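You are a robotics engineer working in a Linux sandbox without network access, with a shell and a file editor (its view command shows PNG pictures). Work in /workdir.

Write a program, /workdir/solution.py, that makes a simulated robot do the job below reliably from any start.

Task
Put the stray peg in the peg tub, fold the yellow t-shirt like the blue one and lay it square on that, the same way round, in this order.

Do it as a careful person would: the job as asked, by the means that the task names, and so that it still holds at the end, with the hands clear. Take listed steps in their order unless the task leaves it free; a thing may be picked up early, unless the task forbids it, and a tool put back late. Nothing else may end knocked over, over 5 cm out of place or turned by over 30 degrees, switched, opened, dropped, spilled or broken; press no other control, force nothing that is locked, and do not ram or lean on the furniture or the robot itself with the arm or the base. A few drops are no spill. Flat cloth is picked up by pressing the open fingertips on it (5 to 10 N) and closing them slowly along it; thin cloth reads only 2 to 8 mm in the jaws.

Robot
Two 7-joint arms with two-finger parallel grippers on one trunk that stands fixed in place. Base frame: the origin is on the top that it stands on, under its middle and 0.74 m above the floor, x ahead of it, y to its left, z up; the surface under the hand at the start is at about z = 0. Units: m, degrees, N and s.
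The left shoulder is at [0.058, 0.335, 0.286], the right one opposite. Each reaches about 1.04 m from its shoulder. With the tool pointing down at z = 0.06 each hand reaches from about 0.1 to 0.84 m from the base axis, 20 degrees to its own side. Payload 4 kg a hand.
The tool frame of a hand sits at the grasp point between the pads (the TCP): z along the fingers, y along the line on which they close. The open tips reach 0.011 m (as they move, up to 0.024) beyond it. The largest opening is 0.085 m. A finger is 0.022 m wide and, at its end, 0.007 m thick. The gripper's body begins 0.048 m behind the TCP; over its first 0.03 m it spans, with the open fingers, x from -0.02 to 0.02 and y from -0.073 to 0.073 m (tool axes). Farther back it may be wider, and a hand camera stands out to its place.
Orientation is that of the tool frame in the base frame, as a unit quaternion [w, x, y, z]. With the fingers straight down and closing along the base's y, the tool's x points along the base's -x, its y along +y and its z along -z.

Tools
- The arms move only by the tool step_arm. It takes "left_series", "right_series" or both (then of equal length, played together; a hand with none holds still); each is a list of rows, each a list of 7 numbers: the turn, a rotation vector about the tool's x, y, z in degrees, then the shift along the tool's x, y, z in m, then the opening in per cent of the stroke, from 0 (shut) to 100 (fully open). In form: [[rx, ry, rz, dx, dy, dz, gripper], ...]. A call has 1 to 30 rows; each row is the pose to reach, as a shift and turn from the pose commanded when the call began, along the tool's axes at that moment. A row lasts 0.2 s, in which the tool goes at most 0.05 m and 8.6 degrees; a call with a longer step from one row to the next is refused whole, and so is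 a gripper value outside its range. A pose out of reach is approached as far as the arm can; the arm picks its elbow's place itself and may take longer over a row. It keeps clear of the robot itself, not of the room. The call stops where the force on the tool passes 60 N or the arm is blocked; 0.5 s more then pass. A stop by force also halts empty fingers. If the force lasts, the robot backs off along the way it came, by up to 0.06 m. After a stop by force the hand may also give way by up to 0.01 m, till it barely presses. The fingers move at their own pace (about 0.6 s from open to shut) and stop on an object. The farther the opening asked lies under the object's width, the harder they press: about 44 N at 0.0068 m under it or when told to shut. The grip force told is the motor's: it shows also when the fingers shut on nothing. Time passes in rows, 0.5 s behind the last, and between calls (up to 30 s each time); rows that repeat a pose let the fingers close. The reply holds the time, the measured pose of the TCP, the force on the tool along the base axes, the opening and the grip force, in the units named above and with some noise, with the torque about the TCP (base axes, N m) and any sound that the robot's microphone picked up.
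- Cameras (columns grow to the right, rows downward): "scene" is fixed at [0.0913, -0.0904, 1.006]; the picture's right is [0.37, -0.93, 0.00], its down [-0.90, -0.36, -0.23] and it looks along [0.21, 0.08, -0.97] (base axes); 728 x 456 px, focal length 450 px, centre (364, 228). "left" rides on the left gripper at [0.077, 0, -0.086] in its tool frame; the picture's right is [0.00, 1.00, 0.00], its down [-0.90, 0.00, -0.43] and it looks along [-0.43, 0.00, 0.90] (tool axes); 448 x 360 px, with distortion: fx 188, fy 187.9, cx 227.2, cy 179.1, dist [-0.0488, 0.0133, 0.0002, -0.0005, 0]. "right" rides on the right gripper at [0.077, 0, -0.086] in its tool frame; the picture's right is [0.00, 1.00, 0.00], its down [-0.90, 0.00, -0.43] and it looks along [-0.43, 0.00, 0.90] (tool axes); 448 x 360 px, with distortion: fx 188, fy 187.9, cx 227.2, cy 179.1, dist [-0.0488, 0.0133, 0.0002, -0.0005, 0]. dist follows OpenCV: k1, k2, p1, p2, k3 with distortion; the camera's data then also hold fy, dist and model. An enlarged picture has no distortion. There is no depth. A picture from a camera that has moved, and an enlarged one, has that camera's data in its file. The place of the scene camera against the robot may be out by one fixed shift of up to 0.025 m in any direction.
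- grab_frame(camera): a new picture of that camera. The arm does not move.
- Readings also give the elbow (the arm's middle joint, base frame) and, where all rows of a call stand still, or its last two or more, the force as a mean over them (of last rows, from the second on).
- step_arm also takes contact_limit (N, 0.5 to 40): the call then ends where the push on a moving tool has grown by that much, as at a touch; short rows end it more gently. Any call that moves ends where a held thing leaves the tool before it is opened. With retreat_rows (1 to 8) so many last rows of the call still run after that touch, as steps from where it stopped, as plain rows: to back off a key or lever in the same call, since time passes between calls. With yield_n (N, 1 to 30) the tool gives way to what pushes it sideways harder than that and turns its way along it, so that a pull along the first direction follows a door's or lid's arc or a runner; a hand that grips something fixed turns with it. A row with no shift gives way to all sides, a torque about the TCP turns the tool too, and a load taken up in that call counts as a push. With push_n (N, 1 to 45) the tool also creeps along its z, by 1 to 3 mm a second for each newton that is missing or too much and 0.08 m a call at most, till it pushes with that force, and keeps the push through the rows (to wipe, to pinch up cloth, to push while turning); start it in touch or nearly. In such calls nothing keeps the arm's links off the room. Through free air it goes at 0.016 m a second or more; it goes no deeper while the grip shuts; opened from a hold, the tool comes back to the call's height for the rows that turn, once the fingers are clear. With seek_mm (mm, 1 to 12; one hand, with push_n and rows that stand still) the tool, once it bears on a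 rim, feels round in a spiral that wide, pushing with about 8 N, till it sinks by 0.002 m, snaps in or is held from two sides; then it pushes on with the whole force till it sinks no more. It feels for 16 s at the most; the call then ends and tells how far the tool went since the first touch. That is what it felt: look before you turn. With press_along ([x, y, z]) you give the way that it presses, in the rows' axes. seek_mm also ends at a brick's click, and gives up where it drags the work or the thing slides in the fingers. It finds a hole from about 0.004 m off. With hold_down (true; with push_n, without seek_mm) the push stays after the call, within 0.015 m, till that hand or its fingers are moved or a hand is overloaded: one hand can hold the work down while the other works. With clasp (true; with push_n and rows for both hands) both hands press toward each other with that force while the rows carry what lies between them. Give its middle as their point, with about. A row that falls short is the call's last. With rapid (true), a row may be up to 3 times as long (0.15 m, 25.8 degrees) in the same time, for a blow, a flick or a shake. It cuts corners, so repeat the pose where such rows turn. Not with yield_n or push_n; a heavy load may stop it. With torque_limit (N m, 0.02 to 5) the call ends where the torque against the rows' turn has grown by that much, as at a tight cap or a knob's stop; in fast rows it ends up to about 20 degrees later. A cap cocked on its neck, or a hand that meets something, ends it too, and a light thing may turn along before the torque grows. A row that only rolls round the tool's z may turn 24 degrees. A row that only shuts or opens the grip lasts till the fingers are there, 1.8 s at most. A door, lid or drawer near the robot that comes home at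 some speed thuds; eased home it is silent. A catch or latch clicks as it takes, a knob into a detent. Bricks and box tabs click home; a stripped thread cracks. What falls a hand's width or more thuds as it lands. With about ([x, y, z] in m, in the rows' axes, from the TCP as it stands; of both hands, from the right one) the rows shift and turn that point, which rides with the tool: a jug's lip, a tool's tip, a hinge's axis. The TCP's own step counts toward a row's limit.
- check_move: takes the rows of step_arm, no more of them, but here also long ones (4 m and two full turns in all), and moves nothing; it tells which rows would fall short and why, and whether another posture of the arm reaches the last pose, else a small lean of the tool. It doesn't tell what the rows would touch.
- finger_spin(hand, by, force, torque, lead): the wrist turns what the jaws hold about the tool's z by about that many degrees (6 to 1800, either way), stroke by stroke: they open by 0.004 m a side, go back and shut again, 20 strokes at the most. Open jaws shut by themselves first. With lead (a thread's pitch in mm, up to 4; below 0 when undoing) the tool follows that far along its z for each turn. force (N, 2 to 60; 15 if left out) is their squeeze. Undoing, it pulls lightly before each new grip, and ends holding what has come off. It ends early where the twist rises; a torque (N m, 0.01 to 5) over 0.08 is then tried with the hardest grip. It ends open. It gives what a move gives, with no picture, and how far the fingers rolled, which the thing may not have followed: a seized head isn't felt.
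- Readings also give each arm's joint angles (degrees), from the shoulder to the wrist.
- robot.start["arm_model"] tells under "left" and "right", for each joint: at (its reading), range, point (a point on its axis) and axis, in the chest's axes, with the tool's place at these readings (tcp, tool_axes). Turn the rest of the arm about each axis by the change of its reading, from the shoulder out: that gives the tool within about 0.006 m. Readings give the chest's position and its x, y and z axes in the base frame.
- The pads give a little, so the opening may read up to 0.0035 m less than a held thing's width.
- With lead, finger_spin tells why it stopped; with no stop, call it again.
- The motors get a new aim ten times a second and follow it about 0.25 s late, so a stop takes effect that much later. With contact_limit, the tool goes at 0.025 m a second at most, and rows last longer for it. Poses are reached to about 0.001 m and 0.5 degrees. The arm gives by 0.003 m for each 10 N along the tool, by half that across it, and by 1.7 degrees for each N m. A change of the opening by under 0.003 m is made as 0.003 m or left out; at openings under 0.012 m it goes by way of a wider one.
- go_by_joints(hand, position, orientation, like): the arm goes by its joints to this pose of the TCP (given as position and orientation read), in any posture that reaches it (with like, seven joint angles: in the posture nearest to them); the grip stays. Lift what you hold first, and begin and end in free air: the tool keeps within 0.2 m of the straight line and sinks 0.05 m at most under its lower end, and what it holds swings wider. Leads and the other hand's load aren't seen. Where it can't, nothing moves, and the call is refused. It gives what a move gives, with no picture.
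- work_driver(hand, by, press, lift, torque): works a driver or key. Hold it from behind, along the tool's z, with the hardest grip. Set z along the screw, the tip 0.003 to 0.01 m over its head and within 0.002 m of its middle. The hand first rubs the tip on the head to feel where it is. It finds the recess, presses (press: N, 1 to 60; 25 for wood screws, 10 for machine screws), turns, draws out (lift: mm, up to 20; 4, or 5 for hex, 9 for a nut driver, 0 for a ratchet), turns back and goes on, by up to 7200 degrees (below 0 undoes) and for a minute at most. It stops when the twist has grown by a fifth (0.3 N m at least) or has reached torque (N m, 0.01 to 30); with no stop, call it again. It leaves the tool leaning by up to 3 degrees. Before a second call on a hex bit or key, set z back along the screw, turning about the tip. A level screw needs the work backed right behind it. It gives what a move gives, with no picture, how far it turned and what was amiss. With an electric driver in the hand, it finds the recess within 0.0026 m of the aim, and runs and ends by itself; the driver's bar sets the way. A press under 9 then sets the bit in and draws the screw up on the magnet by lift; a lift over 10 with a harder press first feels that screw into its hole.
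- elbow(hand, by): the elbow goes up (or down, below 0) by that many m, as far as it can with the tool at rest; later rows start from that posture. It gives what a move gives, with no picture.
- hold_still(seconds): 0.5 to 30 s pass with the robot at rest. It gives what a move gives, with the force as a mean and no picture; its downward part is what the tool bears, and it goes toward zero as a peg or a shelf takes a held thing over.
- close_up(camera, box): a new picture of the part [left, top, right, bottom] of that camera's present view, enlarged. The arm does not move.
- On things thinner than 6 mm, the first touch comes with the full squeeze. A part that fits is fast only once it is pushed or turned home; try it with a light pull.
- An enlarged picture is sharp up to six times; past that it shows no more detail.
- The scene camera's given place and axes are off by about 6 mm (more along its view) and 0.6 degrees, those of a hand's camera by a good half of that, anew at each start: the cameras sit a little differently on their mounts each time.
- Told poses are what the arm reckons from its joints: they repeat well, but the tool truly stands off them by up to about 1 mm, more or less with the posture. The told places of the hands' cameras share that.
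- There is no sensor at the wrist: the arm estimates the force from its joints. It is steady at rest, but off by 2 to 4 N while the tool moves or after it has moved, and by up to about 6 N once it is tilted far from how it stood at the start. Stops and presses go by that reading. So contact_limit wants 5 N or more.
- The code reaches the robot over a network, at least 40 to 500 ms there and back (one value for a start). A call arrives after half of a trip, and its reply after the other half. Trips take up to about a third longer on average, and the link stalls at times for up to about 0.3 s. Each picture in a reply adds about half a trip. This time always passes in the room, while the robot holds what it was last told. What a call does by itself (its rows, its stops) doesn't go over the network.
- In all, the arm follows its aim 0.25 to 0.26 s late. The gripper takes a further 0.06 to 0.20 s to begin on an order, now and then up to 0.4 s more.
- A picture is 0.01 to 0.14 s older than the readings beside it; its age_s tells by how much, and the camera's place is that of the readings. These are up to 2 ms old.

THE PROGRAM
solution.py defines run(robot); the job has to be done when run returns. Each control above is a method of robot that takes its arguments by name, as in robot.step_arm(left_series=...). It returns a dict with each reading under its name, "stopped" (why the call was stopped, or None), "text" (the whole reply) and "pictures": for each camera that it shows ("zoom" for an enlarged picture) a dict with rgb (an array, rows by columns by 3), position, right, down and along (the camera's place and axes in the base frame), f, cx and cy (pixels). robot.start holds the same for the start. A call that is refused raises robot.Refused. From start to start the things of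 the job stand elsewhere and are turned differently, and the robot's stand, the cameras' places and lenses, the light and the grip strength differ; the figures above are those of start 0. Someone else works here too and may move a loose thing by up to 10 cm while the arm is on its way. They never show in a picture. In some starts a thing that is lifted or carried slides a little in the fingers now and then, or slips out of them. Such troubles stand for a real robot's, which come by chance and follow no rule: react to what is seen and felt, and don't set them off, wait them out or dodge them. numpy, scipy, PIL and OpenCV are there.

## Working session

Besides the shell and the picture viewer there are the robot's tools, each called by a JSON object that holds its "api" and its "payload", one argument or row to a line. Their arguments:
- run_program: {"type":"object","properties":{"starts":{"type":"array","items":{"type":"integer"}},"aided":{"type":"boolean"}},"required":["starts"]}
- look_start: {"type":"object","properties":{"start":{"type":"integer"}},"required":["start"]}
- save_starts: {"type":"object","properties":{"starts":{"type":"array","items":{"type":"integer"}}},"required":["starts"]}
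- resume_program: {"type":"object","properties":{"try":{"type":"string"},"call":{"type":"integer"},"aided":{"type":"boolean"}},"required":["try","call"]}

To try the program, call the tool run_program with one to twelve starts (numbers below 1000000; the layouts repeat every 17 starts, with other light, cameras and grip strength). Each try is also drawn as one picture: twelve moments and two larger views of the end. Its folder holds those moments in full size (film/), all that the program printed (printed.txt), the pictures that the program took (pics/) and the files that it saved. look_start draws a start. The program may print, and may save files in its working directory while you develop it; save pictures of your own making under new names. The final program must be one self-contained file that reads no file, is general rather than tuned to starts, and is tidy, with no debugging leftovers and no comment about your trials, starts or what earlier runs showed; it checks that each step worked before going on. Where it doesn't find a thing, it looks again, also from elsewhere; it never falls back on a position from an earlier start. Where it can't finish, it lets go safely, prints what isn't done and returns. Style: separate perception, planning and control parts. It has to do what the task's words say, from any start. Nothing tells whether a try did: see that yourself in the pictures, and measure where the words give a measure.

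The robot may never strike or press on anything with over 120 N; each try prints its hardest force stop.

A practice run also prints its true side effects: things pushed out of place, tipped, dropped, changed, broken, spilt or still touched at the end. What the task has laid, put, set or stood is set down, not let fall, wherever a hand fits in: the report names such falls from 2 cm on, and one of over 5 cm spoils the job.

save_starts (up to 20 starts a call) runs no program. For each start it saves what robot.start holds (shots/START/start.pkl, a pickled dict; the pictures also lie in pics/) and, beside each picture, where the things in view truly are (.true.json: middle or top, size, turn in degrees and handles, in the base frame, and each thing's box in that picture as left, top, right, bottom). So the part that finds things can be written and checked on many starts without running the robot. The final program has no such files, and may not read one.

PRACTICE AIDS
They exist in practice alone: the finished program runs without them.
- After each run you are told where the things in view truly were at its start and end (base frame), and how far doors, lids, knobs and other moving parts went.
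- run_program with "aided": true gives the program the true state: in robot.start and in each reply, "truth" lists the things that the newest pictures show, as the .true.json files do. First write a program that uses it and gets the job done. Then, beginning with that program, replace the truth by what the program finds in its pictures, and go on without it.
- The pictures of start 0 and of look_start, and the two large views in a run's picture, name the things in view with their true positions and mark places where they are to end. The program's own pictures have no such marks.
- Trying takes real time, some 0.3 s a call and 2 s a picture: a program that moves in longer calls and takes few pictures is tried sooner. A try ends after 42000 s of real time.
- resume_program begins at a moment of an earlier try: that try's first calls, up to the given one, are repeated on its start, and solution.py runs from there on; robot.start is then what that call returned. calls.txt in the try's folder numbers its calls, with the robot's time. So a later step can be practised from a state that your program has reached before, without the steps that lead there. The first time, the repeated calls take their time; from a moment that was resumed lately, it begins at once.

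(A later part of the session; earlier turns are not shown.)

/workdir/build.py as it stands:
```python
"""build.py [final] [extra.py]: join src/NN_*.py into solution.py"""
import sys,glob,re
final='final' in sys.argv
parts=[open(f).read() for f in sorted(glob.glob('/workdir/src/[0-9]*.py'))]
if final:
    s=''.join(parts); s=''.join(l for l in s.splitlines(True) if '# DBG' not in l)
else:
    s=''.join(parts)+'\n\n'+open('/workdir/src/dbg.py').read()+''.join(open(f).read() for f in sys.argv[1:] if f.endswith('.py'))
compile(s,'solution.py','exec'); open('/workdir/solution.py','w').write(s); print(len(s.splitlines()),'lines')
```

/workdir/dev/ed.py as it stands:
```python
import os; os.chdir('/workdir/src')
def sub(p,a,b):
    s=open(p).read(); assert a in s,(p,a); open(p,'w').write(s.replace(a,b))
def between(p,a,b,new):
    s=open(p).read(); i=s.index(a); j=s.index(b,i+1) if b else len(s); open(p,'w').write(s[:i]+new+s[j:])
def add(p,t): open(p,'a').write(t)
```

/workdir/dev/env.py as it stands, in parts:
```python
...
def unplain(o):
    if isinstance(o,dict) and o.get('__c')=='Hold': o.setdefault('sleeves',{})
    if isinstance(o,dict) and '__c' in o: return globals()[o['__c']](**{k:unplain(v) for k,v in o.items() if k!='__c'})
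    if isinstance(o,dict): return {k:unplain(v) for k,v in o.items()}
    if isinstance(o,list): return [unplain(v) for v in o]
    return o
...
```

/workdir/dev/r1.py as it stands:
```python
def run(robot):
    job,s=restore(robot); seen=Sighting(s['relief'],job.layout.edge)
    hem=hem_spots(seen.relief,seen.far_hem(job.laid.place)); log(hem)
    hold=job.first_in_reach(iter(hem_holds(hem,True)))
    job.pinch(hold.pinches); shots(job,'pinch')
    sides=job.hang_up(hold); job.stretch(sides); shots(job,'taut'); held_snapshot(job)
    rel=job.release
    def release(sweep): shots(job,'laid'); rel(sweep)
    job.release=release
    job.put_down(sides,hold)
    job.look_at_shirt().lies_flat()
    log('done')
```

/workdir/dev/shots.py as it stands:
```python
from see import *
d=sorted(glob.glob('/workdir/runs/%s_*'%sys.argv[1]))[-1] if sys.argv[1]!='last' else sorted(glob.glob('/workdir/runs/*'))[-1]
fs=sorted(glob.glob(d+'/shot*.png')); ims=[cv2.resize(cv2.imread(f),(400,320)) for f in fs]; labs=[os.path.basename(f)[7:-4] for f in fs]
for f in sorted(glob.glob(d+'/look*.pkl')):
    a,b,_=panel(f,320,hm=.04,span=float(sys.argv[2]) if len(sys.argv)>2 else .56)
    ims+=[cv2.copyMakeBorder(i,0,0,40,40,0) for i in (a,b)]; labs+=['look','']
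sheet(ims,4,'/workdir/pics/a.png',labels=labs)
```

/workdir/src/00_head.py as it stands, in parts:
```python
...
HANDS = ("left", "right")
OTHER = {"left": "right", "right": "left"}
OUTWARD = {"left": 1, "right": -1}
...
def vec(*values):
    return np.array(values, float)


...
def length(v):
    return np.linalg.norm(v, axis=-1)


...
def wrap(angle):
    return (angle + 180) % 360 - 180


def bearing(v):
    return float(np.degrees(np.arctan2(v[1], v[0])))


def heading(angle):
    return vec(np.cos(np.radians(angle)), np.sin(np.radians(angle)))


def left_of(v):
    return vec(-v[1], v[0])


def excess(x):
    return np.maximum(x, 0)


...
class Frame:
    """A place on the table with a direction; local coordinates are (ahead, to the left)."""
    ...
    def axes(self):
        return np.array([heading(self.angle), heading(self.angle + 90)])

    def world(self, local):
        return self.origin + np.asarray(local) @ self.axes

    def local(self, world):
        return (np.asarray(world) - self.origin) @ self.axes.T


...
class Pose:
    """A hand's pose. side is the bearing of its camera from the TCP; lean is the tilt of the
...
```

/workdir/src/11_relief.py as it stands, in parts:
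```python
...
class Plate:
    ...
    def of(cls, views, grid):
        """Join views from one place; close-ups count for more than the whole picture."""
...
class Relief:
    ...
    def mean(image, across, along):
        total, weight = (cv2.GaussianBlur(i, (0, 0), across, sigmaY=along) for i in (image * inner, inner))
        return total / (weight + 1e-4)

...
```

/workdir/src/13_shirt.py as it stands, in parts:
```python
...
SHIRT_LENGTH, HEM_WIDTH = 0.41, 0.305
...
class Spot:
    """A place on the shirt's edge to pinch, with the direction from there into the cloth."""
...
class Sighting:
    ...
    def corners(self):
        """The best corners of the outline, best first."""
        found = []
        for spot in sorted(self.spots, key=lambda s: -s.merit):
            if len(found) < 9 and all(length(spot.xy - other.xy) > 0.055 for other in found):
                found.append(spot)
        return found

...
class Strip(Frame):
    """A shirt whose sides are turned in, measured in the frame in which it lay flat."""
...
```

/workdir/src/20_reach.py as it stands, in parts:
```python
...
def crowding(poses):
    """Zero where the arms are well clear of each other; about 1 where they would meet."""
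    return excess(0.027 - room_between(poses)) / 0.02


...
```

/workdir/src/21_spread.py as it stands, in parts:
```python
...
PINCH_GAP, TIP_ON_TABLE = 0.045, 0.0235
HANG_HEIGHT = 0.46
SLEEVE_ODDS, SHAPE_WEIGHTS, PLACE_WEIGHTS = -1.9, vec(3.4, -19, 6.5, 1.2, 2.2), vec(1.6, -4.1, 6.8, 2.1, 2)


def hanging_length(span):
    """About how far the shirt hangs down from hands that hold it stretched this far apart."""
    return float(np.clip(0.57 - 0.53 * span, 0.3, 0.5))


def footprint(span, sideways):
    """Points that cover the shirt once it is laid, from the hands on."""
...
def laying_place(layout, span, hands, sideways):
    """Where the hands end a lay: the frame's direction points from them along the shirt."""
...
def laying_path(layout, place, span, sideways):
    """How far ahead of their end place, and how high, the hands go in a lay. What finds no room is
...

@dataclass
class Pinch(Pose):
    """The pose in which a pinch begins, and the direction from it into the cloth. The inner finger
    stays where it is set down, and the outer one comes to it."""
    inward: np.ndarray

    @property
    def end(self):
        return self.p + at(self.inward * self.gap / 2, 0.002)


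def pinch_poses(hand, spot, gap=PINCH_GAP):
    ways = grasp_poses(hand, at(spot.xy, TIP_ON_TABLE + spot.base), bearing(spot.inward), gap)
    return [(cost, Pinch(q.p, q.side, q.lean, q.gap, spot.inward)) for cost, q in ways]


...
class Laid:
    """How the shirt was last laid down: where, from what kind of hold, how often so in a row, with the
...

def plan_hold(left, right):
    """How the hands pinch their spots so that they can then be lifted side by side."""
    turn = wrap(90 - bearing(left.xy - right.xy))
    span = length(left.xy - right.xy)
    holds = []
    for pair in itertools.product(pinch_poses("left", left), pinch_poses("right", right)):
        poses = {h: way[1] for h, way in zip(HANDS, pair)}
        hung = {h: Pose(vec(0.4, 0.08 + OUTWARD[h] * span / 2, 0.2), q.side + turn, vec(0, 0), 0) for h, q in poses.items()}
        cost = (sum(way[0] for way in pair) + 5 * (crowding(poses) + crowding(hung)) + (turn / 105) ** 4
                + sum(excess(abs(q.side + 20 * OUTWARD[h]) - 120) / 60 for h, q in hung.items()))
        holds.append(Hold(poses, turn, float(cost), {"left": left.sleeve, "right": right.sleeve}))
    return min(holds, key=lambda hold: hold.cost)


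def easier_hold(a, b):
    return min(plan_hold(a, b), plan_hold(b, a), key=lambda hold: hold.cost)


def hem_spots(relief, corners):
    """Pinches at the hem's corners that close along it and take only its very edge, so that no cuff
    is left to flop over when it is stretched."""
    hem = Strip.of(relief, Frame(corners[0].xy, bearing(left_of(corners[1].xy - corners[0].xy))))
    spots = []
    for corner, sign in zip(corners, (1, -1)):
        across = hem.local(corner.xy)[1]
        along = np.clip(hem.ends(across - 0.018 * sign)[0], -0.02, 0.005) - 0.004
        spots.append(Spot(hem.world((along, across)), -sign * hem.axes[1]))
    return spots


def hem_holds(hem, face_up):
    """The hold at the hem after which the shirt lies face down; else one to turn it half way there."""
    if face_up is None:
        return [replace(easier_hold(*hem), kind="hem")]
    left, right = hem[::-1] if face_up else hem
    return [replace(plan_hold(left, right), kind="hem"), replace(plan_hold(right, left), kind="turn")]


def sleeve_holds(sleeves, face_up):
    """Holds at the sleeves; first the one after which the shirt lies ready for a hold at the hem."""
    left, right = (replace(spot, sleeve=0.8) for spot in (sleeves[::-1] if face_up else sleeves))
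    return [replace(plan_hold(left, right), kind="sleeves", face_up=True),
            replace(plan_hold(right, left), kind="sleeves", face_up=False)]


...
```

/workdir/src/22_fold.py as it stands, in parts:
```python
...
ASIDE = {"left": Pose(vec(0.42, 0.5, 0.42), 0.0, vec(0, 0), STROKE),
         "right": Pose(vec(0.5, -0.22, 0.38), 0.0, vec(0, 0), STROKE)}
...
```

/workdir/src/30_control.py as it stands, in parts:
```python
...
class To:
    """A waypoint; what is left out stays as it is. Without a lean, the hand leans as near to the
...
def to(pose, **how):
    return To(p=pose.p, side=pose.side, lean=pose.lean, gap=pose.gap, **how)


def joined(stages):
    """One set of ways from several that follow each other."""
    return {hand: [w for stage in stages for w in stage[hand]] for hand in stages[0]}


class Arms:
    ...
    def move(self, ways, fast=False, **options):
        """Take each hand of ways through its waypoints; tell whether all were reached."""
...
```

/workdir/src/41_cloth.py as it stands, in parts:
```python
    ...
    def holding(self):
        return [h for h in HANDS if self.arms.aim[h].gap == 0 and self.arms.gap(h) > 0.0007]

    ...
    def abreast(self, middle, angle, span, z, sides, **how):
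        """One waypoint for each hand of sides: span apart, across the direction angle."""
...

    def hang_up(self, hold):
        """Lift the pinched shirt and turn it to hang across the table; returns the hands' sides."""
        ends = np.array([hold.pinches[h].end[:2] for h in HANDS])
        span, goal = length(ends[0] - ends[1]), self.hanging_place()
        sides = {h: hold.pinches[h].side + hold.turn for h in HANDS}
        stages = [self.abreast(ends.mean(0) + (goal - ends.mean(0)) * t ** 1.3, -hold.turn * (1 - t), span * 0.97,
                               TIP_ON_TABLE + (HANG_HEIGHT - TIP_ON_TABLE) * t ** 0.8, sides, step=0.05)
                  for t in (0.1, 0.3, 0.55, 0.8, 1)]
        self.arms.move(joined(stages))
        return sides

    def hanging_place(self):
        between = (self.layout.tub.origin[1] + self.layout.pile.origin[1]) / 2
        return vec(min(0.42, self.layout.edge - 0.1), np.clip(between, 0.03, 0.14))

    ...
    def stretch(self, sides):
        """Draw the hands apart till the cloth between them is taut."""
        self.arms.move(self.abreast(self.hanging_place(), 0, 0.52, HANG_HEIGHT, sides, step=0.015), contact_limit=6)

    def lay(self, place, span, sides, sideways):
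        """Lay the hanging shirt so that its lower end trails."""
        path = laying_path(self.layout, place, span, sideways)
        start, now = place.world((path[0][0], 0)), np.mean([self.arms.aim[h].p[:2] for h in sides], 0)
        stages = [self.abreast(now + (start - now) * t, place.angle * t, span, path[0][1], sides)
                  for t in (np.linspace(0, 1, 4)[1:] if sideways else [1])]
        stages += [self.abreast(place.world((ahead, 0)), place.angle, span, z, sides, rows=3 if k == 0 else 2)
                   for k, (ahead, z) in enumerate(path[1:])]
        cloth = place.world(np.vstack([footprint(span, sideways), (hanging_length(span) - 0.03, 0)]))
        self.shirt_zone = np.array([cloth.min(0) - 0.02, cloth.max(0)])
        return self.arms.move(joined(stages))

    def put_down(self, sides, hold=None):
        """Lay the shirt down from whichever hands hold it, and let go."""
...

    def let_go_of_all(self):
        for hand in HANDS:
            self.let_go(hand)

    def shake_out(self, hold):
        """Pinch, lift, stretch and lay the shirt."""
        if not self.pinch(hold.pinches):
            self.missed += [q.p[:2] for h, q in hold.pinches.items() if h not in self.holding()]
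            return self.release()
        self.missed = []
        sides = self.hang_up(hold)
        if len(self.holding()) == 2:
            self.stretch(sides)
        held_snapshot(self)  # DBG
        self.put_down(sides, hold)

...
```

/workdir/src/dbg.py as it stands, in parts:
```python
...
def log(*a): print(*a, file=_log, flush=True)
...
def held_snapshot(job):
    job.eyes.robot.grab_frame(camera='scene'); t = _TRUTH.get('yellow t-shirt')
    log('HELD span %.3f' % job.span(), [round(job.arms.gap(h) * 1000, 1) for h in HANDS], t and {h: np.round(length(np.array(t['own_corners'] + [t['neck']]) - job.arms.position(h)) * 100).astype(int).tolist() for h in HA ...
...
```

View /workdir/pics/a.png

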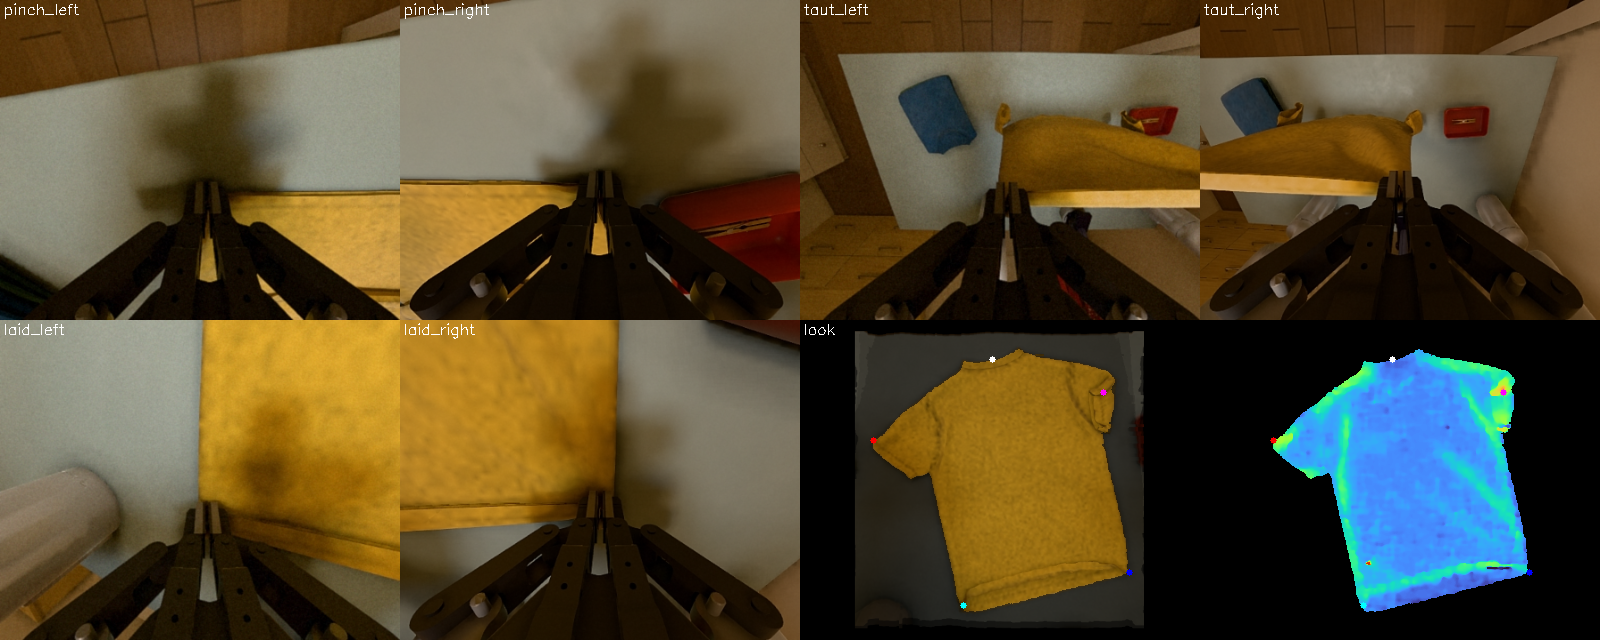

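```bash
cd /workdir/dev; cat > /tmp/p.py <<'E'
from ed import *
sub('21_spread.py','-0.02, 0.005) - 0.004','-0.02, 0.005)')
between('21_spread.py','@dataclass\nclass Hold:','@dataclass\nclass Laid','''@dataclass
class Hold:
    """Poses in which both hands pinch, how far the line between them then has to turn, the hands' sides
    after that, each hand's chance to have a sleeve, and, if known, whether the shirt will be laid face up."""
    pinches: dict
    turn: float
    sides: dict
    cost: float
    sleeves: dict
    kind: str = "corners"
    face_up: bool = None


''')
between('21_spread.py','def plan_hold(','def easier_hold','''def plan_hold(left, right, overturned=False):
    """How the hands pinch their spots so that they can then be lifted side by side. Where a hem is to be
    laid the other way up, the hands also twist inward, which turns its edge over along with the rest."""
    turn = wrap(90 - bearing(left.xy - right.xy))
    span = length(left.xy - right.xy)
    twists = {h: -OUTWARD[h] * overturned * np.clip(110 - wrap(-OUTWARD[h] * (bearing(s.inward) + turn) - 90), 0, 130)
              for h, s in zip(HANDS, (left, right))}
    holds = []
    for pair in itertools.product(pinch_poses("left", left), pinch_poses("right", right)):
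        poses = {h: way[1] for h, way in zip(HANDS, pair)}
        sides = {h: q.side + turn + twists[h] for h, q in poses.items()}
        hung = {h: Pose(vec(0.4, 0.08 + OUTWARD[h] * span / 2, 0.2), sides[h], vec(0, 0), 0) for h in HANDS}
        cost = (sum(way[0] for way in pair) + 5 * (crowding(poses) + crowding(hung)) + (turn / 105) ** 4
                + sum(excess(abs(sides[h] + 20 * OUTWARD[h]) - 120) / 60 for h in HANDS))
        holds.append(Hold(poses, turn, sides, float(cost), {"left": left.sleeve, "right": right.sleeve}))
    return min(holds, key=lambda hold: hold.cost)


''')
between('21_spread.py','def hem_holds(','def sleeve_holds','''def hem_holds(hem, face_up):
    """The hold at the hem after which the shirt lies face down; else one to turn it half way there."""
    same_way, overturned = plan_hold(*hem), plan_hold(*hem[::-1], overturned=True)
    if face_up is None:
        return [replace(min(same_way, overturned, key=lambda hold: hold.cost), kind="hem")]
    down, up = (overturned, same_way) if face_up else (same_way, overturned)
    return [replace(down, kind="hem"), replace(up, kind="turn")]


''')
between('41_cloth.py','    def hang_up(','    def hanging_place','''    def hang_up(self, hold):
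        """Lift the pinched shirt and turn it to hang across the table."""
        ends = np.array([hold.pinches[h].end[:2] for h in HANDS])
        span, goal = length(ends[0] - ends[1]), self.hanging_place()
        stages = [self.abreast(ends.mean(0) + (goal - ends.mean(0)) * t ** 1.3, -hold.turn * (1 - t), span * 0.97,
                               TIP_ON_TABLE + (HANG_HEIGHT - TIP_ON_TABLE) * t ** 0.8,
                               {h: t * hold.sides[h] + (1 - t) * (q.side + hold.turn) for h, q in hold.pinches.items()},
                               step=0.05) for t in (0.1, 0.3, 0.55, 0.8, 1)]
        self.arms.move(joined(stages))

''')
sub('41_cloth.py','''        sides = self.hang_up(hold)
        if len(self.holding()) == 2:
            self.stretch(sides)
        held_snapshot(self)  # DBG
        self.put_down(sides, hold)''','''        self.hang_up(hold)
        if len(self.holding()) == 2:
            self.stretch(hold.sides)
        held_snapshot(self)  # DBG
        self.put_down(hold.sides, hold)''')
E
PYTHONPATH=. python3 /tmp/p.py; sed -i "s/o.setdefault('sleeves',{})/o.setdefault('sleeves',{}); o.setdefault('sides',{})/" env.py
sed -i 's/sides=job.hang_up(hold);/job.hang_up(hold); sides=hold.sides;/' r1.py; cd ..; python3 build.py dev/r1.py
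```

```text
2058 lines
```

{"api": "resume_program", "payload": {
  "try": "029_start67",
  "call": 73,
  "aided": true
}}

```text
start 67: the program ran to its end; ended at 168 s after 25 calls; force stops 0; side effects: none; picture: runs/034_start67/film.png
truly, at the start (base frame, m): stray peg middle [0.293, -0.005, 0.005], turned -109.0 degrees; peg tub top [0.39, -0.185, 0.004], turned 95.0 degrees; yellow t-shirt middle [0.357, 0.214, 0.022], its own corners (two of the hem, then the upper outer ends) [[0.408, 0.227, 0.005], [0.391, 0.216, 0.002], [0.313, 0.265, 0.001], [0.452, 0.148, 0.001]], the middle of its top edge [0.316, 0.163, 0.002], 23% lying open; peg tub middle [0.39, -0.185, 0.02], turned 95.0 degrees; folded blue t-shirt middle [0.394, 0.488, 0.031], turned 110.0 degrees; folded green t-shirt middle [0.392, 0.495, 0.01], turned 108.0 degrees
truly, at the end (base frame, m): stray peg middle [0.39, -0.183, 0.009], turned -84.0 degrees; peg tub top [0.39, -0.185, 0.004], turned 95.0 degrees; yellow t-shirt middle [0.405, 0.076, 0.005], its own corners (two of the hem, then the upper outer ends) [[0.2, -0.069, 0.023], [0.185, 0.212, 0.013], [0.538, 0.232, 0.02], [0.539, -0.132, 0.008]], the middle of its top edge [0.598, 0.105, -0.012], 88% lying open
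```

```bash
cd /workdir; d=$(ls -d runs/* | tail -1); grep -E -B1 'MISS|HELD|flat|>>' $d/log.txt | cut -c1-200; cd dev; python3 shots.py last
```

```text
  [144.8 92s] | l [0.421 0.278 0.46 ] s-110 l[ 0. -0.] d[0. 0. 0.] g2.9 F[0.5, -3.7, -2.6] e0.37 | r [0.419 0.002 0.46 ] s110 l[2. 4.] d[0. 0. 0.] g4.0 F[-3.4, 2.4, -0.2] e-0.25
HELD span 0.276 [2.9, 4.0] {'left': [27, 2, 37, 48, 45], 'right': [1, 28, 47, 37, 45]}
--
LOOK 1 area 0.126 open 0.88 floor [ 0.0013 -0.0002 -0.0054]
  flat? mis 5.5 ang 2 [1.  1.  0.7 1. ] down [0.0046 0.0113 0.0137]
```

View /workdir/pics/a.png

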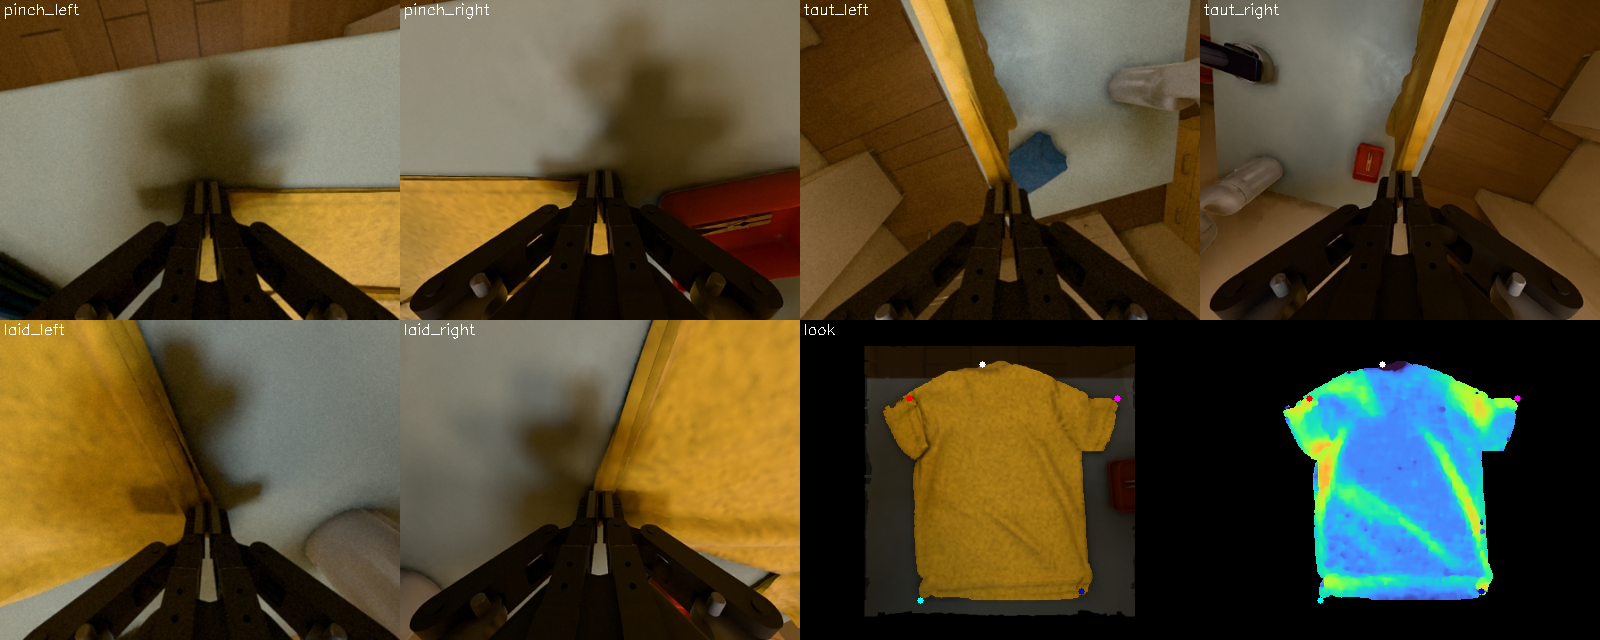

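```bash
cd /workdir/dev; cat > /tmp/p.py <<'E'
from ed import *
between('41_cloth.py','    def lay(','    def let_go_of_all','''    def lay(self, place, span, apart, sides, sideways):
        """Lay the hanging shirt, which is span wide, with the hands so far apart that its lower end trails."""
        path = laying_path(self.layout, place, span, sideways)
        start, now = place.world((path[0][0], 0)), np.mean([self.arms.aim[h].p[:2] for h in sides], 0)
        stages = [self.abreast(now + (start - now) * t, place.angle * t, apart, path[0][1], sides)
                  for t in (np.linspace(0, 1, 4)[1:] if sideways else [1])]
        stages += [self.abreast(place.world((ahead, 0)), place.angle, apart, z, sides, rows=3 if k == 0 else 2)
                   for k, (ahead, z) in enumerate(path[1:])]
        cloth = place.world(np.vstack([footprint(span, sideways), (hanging_length(span) - 0.03, 0)]))
        self.shirt_zone = np.array([cloth.min(0) - 0.02, cloth.max(0)])
        return self.arms.move(joined(stages))

    def put_down(self, sides, hold=None):
        """Lay the shirt down from whichever hands hold it, and let go."""
        kind, face_up = (hold.kind, hold.face_up) if hold else ("corners", None)
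        taut = self.span()
        for _ in range(3):
            hands = self.holding()
            if not hands:
                break
            span = apart = taut - 0.012 if len(hands) == 2 else 0.0
            spans = (0.4, 0.6) if kind == "sleeves" else (HEM_WIDTH - 0.08, HEM_WIDTH + 0.04)
            if not spans[0] < span < spans[1]:
                kind, face_up = "corners", None
            if kind in ("hem", "turn"):
                span, apart = HEM_WIDTH, taut - SLACK
            if len(hands) == 1:
                self.arms.move({OTHER[hands[0]]: [To(gap=0.03, rows=2), to(ASIDE[OTHER[hands[0]]])]}, fast=True)
            place = laying_place(self.layout, span, hands, kind == "turn")
            log('lay', kind, hands, round(span, 3), place.origin.round(3), round(place.angle))  # DBG
            if self.lay(place, span, apart, {h: sides[h] for h in hands}, kind == "turn") or self.arms.aim[hands[0]].p[2] < 0.07:
                self.laid = Laid(place, kind, 1 + self.laid.times * (kind == self.laid.kind), span,
                                 {h: hold.sleeves[h] if hold else 0.0 for h in hands}, face_up)
                return self.release(-0.025 * heading(place.angle))
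        self.laid = Laid()
        self.let_go_of_all()

''')
sub('21_spread.py','HANG_HEIGHT = 0.46\n','HANG_HEIGHT = 0.46\nSLACK = 0.045\nTWIST = 1\n')
sub('21_spread.py','-OUTWARD[h] * overturned *','-OUTWARD[h] * TWIST * overturned *')
E
PYTHONPATH=. python3 /tmp/p.py; cd ..; echo 'TWIST=0' > /tmp/o.py; python3 build.py /tmp/o.py dev/r1.py
```

```text
2064 lines
```

{"api": "resume_program", "payload": {
  "try": "029_start67",
  "call": 73,
  "aided": true
}}

```text
start 67: the program ran to its end; ended at 160 s after 23 calls; force stops 0; side effects: none; picture: runs/035_start67/film.png
truly, at the start (base frame, m): stray peg middle [0.293, -0.005, 0.005], turned -109.0 degrees; peg tub top [0.39, -0.185, 0.004], turned 95.0 degrees; yellow t-shirt middle [0.357, 0.214, 0.022], its own corners (two of the hem, then the upper outer ends) [[0.408, 0.227, 0.005], [0.391, 0.216, 0.002], [0.313, 0.265, 0.001], [0.452, 0.148, 0.001]], the middle of its top edge [0.316, 0.163, 0.002], 23% lying open; peg tub middle [0.39, -0.185, 0.02], turned 95.0 degrees; folded blue t-shirt middle [0.394, 0.488, 0.031], turned 110.0 degrees; folded green t-shirt middle [0.392, 0.495, 0.01], turned 108.0 degrees
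truly, at the end (base frame, m): stray peg middle [0.39, -0.183, 0.009], turned -84.0 degrees; peg tub top [0.39, -0.185, 0.004], turned 95.0 degrees; yellow t-shirt middle [0.34, 0.088, 0.005], its own corners (two of the hem, then the upper outer ends) [[0.173, -0.107, 0.02], [0.111, 0.163, 0.019], [0.414, 0.262, 0.022], [0.508, -0.018, 0.017]], the middle of its top edge [0.527, 0.15, 0.002], 86% lying open
```

```bash
cd /workdir; d=$(ls -d runs/* | tail -1); grep -E -A2 'MISS|HELD|flat|>>' $d/log.txt | cut -c1-200; cd dev; python3 shots.py last
```

```text
HELD span 0.296 [2.9, 4.0] {'left': [30, 2, 37, 48, 45], 'right': [1, 30, 47, 37, 46]}
lay hem ['left', 'right'] 0.305 [0.17 0.04] 15
  [151.0 148s] | l [0.137 0.163 0.031] s15 l[-4. 16.] d[-1.  2.  0.] g2.9 F[-0.1, -0.2, -0.2] e0.13 | r [ 0.202 -0.084  0.032] s15 l[-4. -4.] d[-1. -3.  1.] g4.0 F[0.0, -2.3, 1.3] e-0.14
--
  flat? mis 6.5 ang 18 [1.  0.9 0.4 1. ] down [0.0042 0.007  0.0122]
done
```

View /workdir/pics/a.png

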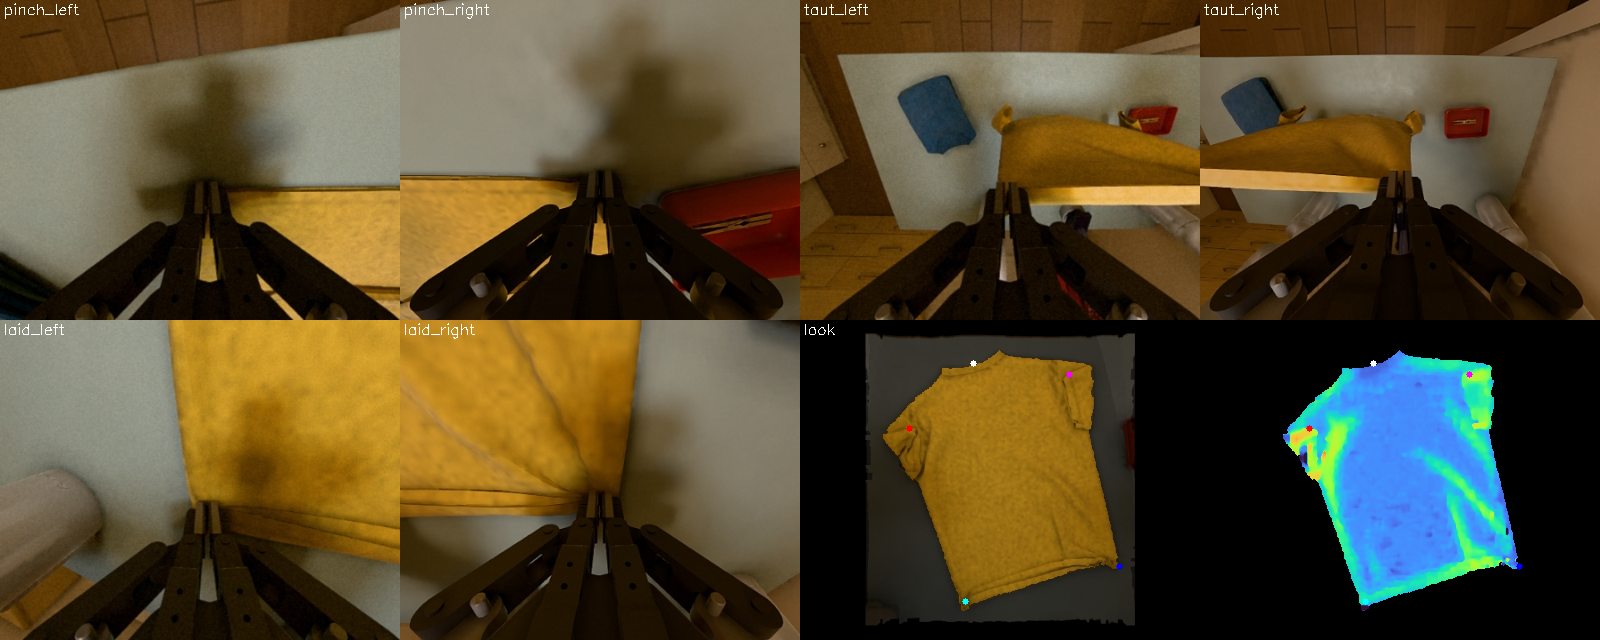

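```bash
cd /workdir/dev; cat > /tmp/o.py <<'E'
TWIST=0; SLACK=0.018; BITE=0.019
def hem_spots(relief, corners):
    hem = Strip.of(relief, Frame(corners[0].xy, bearing(left_of(corners[1].xy - corners[0].xy))))
    spots = []
    for corner, sign in zip(corners, (1, -1)):
        across = hem.local(corner.xy)[1]
        along = np.clip(hem.ends(across - 0.018 * sign)[0], -0.02, 0.005) + BITE - PINCH_GAP / 2
        spots.append(Spot(hem.world((along, across)), hem.axes[0]))
    return spots
E
cd ..; python3 build.py /tmp/o.py dev/r1.py
```

```text
2072 lines
```

{"api": "resume_program", "payload": {
  "try": "029_start67",
  "call": 73,
  "aided": true
}}

```text
start 67: the program ran to its end; ended at 165 s after 24 calls; force stops 0; side effects: none; picture: runs/036_start67/film.png
truly, at the start (base frame, m): stray peg middle [0.293, -0.005, 0.005], turned -109.0 degrees; peg tub top [0.39, -0.185, 0.004], turned 95.0 degrees; yellow t-shirt middle [0.357, 0.214, 0.022], its own corners (two of the hem, then the upper outer ends) [[0.408, 0.227, 0.005], [0.391, 0.216, 0.002], [0.313, 0.265, 0.001], [0.452, 0.148, 0.001]], the middle of its top edge [0.316, 0.163, 0.002], 23% lying open; peg tub middle [0.39, -0.185, 0.02], turned 95.0 degrees; folded blue t-shirt middle [0.394, 0.488, 0.031], turned 110.0 degrees; folded green t-shirt middle [0.392, 0.495, 0.01], turned 108.0 degrees
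truly, at the end (base frame, m): stray peg middle [0.39, -0.183, 0.009], turned -84.0 degrees; peg tub top [0.39, -0.185, 0.004], turned 95.0 degrees; yellow t-shirt middle [0.357, 0.113, 0.003], its own corners (two of the hem, then the upper outer ends) [[0.167, -0.066, 0.002], [0.108, 0.222, 0.009], [0.412, 0.357, 0.012], [0.511, -0.104, 0.008]], the middle of its top edge [0.552, 0.158, 0.002], 95% lying open
```

```bash
cd /workdir; d=$(ls -d runs/* | tail -1); grep -E -A2 'MISS|HELD|flat|>>|PLAN' $d/log.txt | cut -c1-200; cd dev; python3 shots.py last
```

```text
PLAN hem {'left': ([0.489, 0.205], -98, [0.0, 0.0]), 'right': ([0.449, -0.09], -98, [0.0, 0.0])} [0. 0.] 8 0.0
  [135.2 4s] | l [0.489 0.205 0.084] s-98 l[0. 0.] d[1. 0. 0.] g44.8 F[1.4, -1.4, -1.1] e0.38 | r [ 0.45  -0.09   0.084] s-98 l[0. 0.] d[1. 0. 1.] g45.2 F[-1.0, -1.3, -0.4] e-0.16
  [137.7 16s] | l [0.469 0.207 0.027] s-98 l[0. 0.] d[ 2. -0.  1.] g2.5 F[0.2, 0.4, 1.9] e0.37 | r [ 0.428 -0.087  0.027] s-98 l[0. 0.] d[2. 0. 1.] g2.1 F[1.5, -0.7, 3.2] e-0.14
--
HELD span 0.346 [2.5, 1.5] {'left': [36, 2, 37, 51, 46], 'right': [3, 35, 51, 38, 48]}
lay hem ['left', 'right'] 0.305 [0.17 0.04] 15
  [152.1 106s] | l [0.13  0.201 0.03 ] s-75 l[-10.  22.] d[ 3.  3. -1.] g2.5 F[0.5, -3.7, 3.6] e0.15 | r [ 0.213 -0.121  0.031] s-75 l[-2. -8.] d[ 1. -3. -0.] g1.5 F[-1.7, 2.8, 1.2] e-0.12
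--
  flat? mis 4.0 ang 10 [1. 1. 1. 1.] down [0.0042 0.0053 0.0069]
done
```

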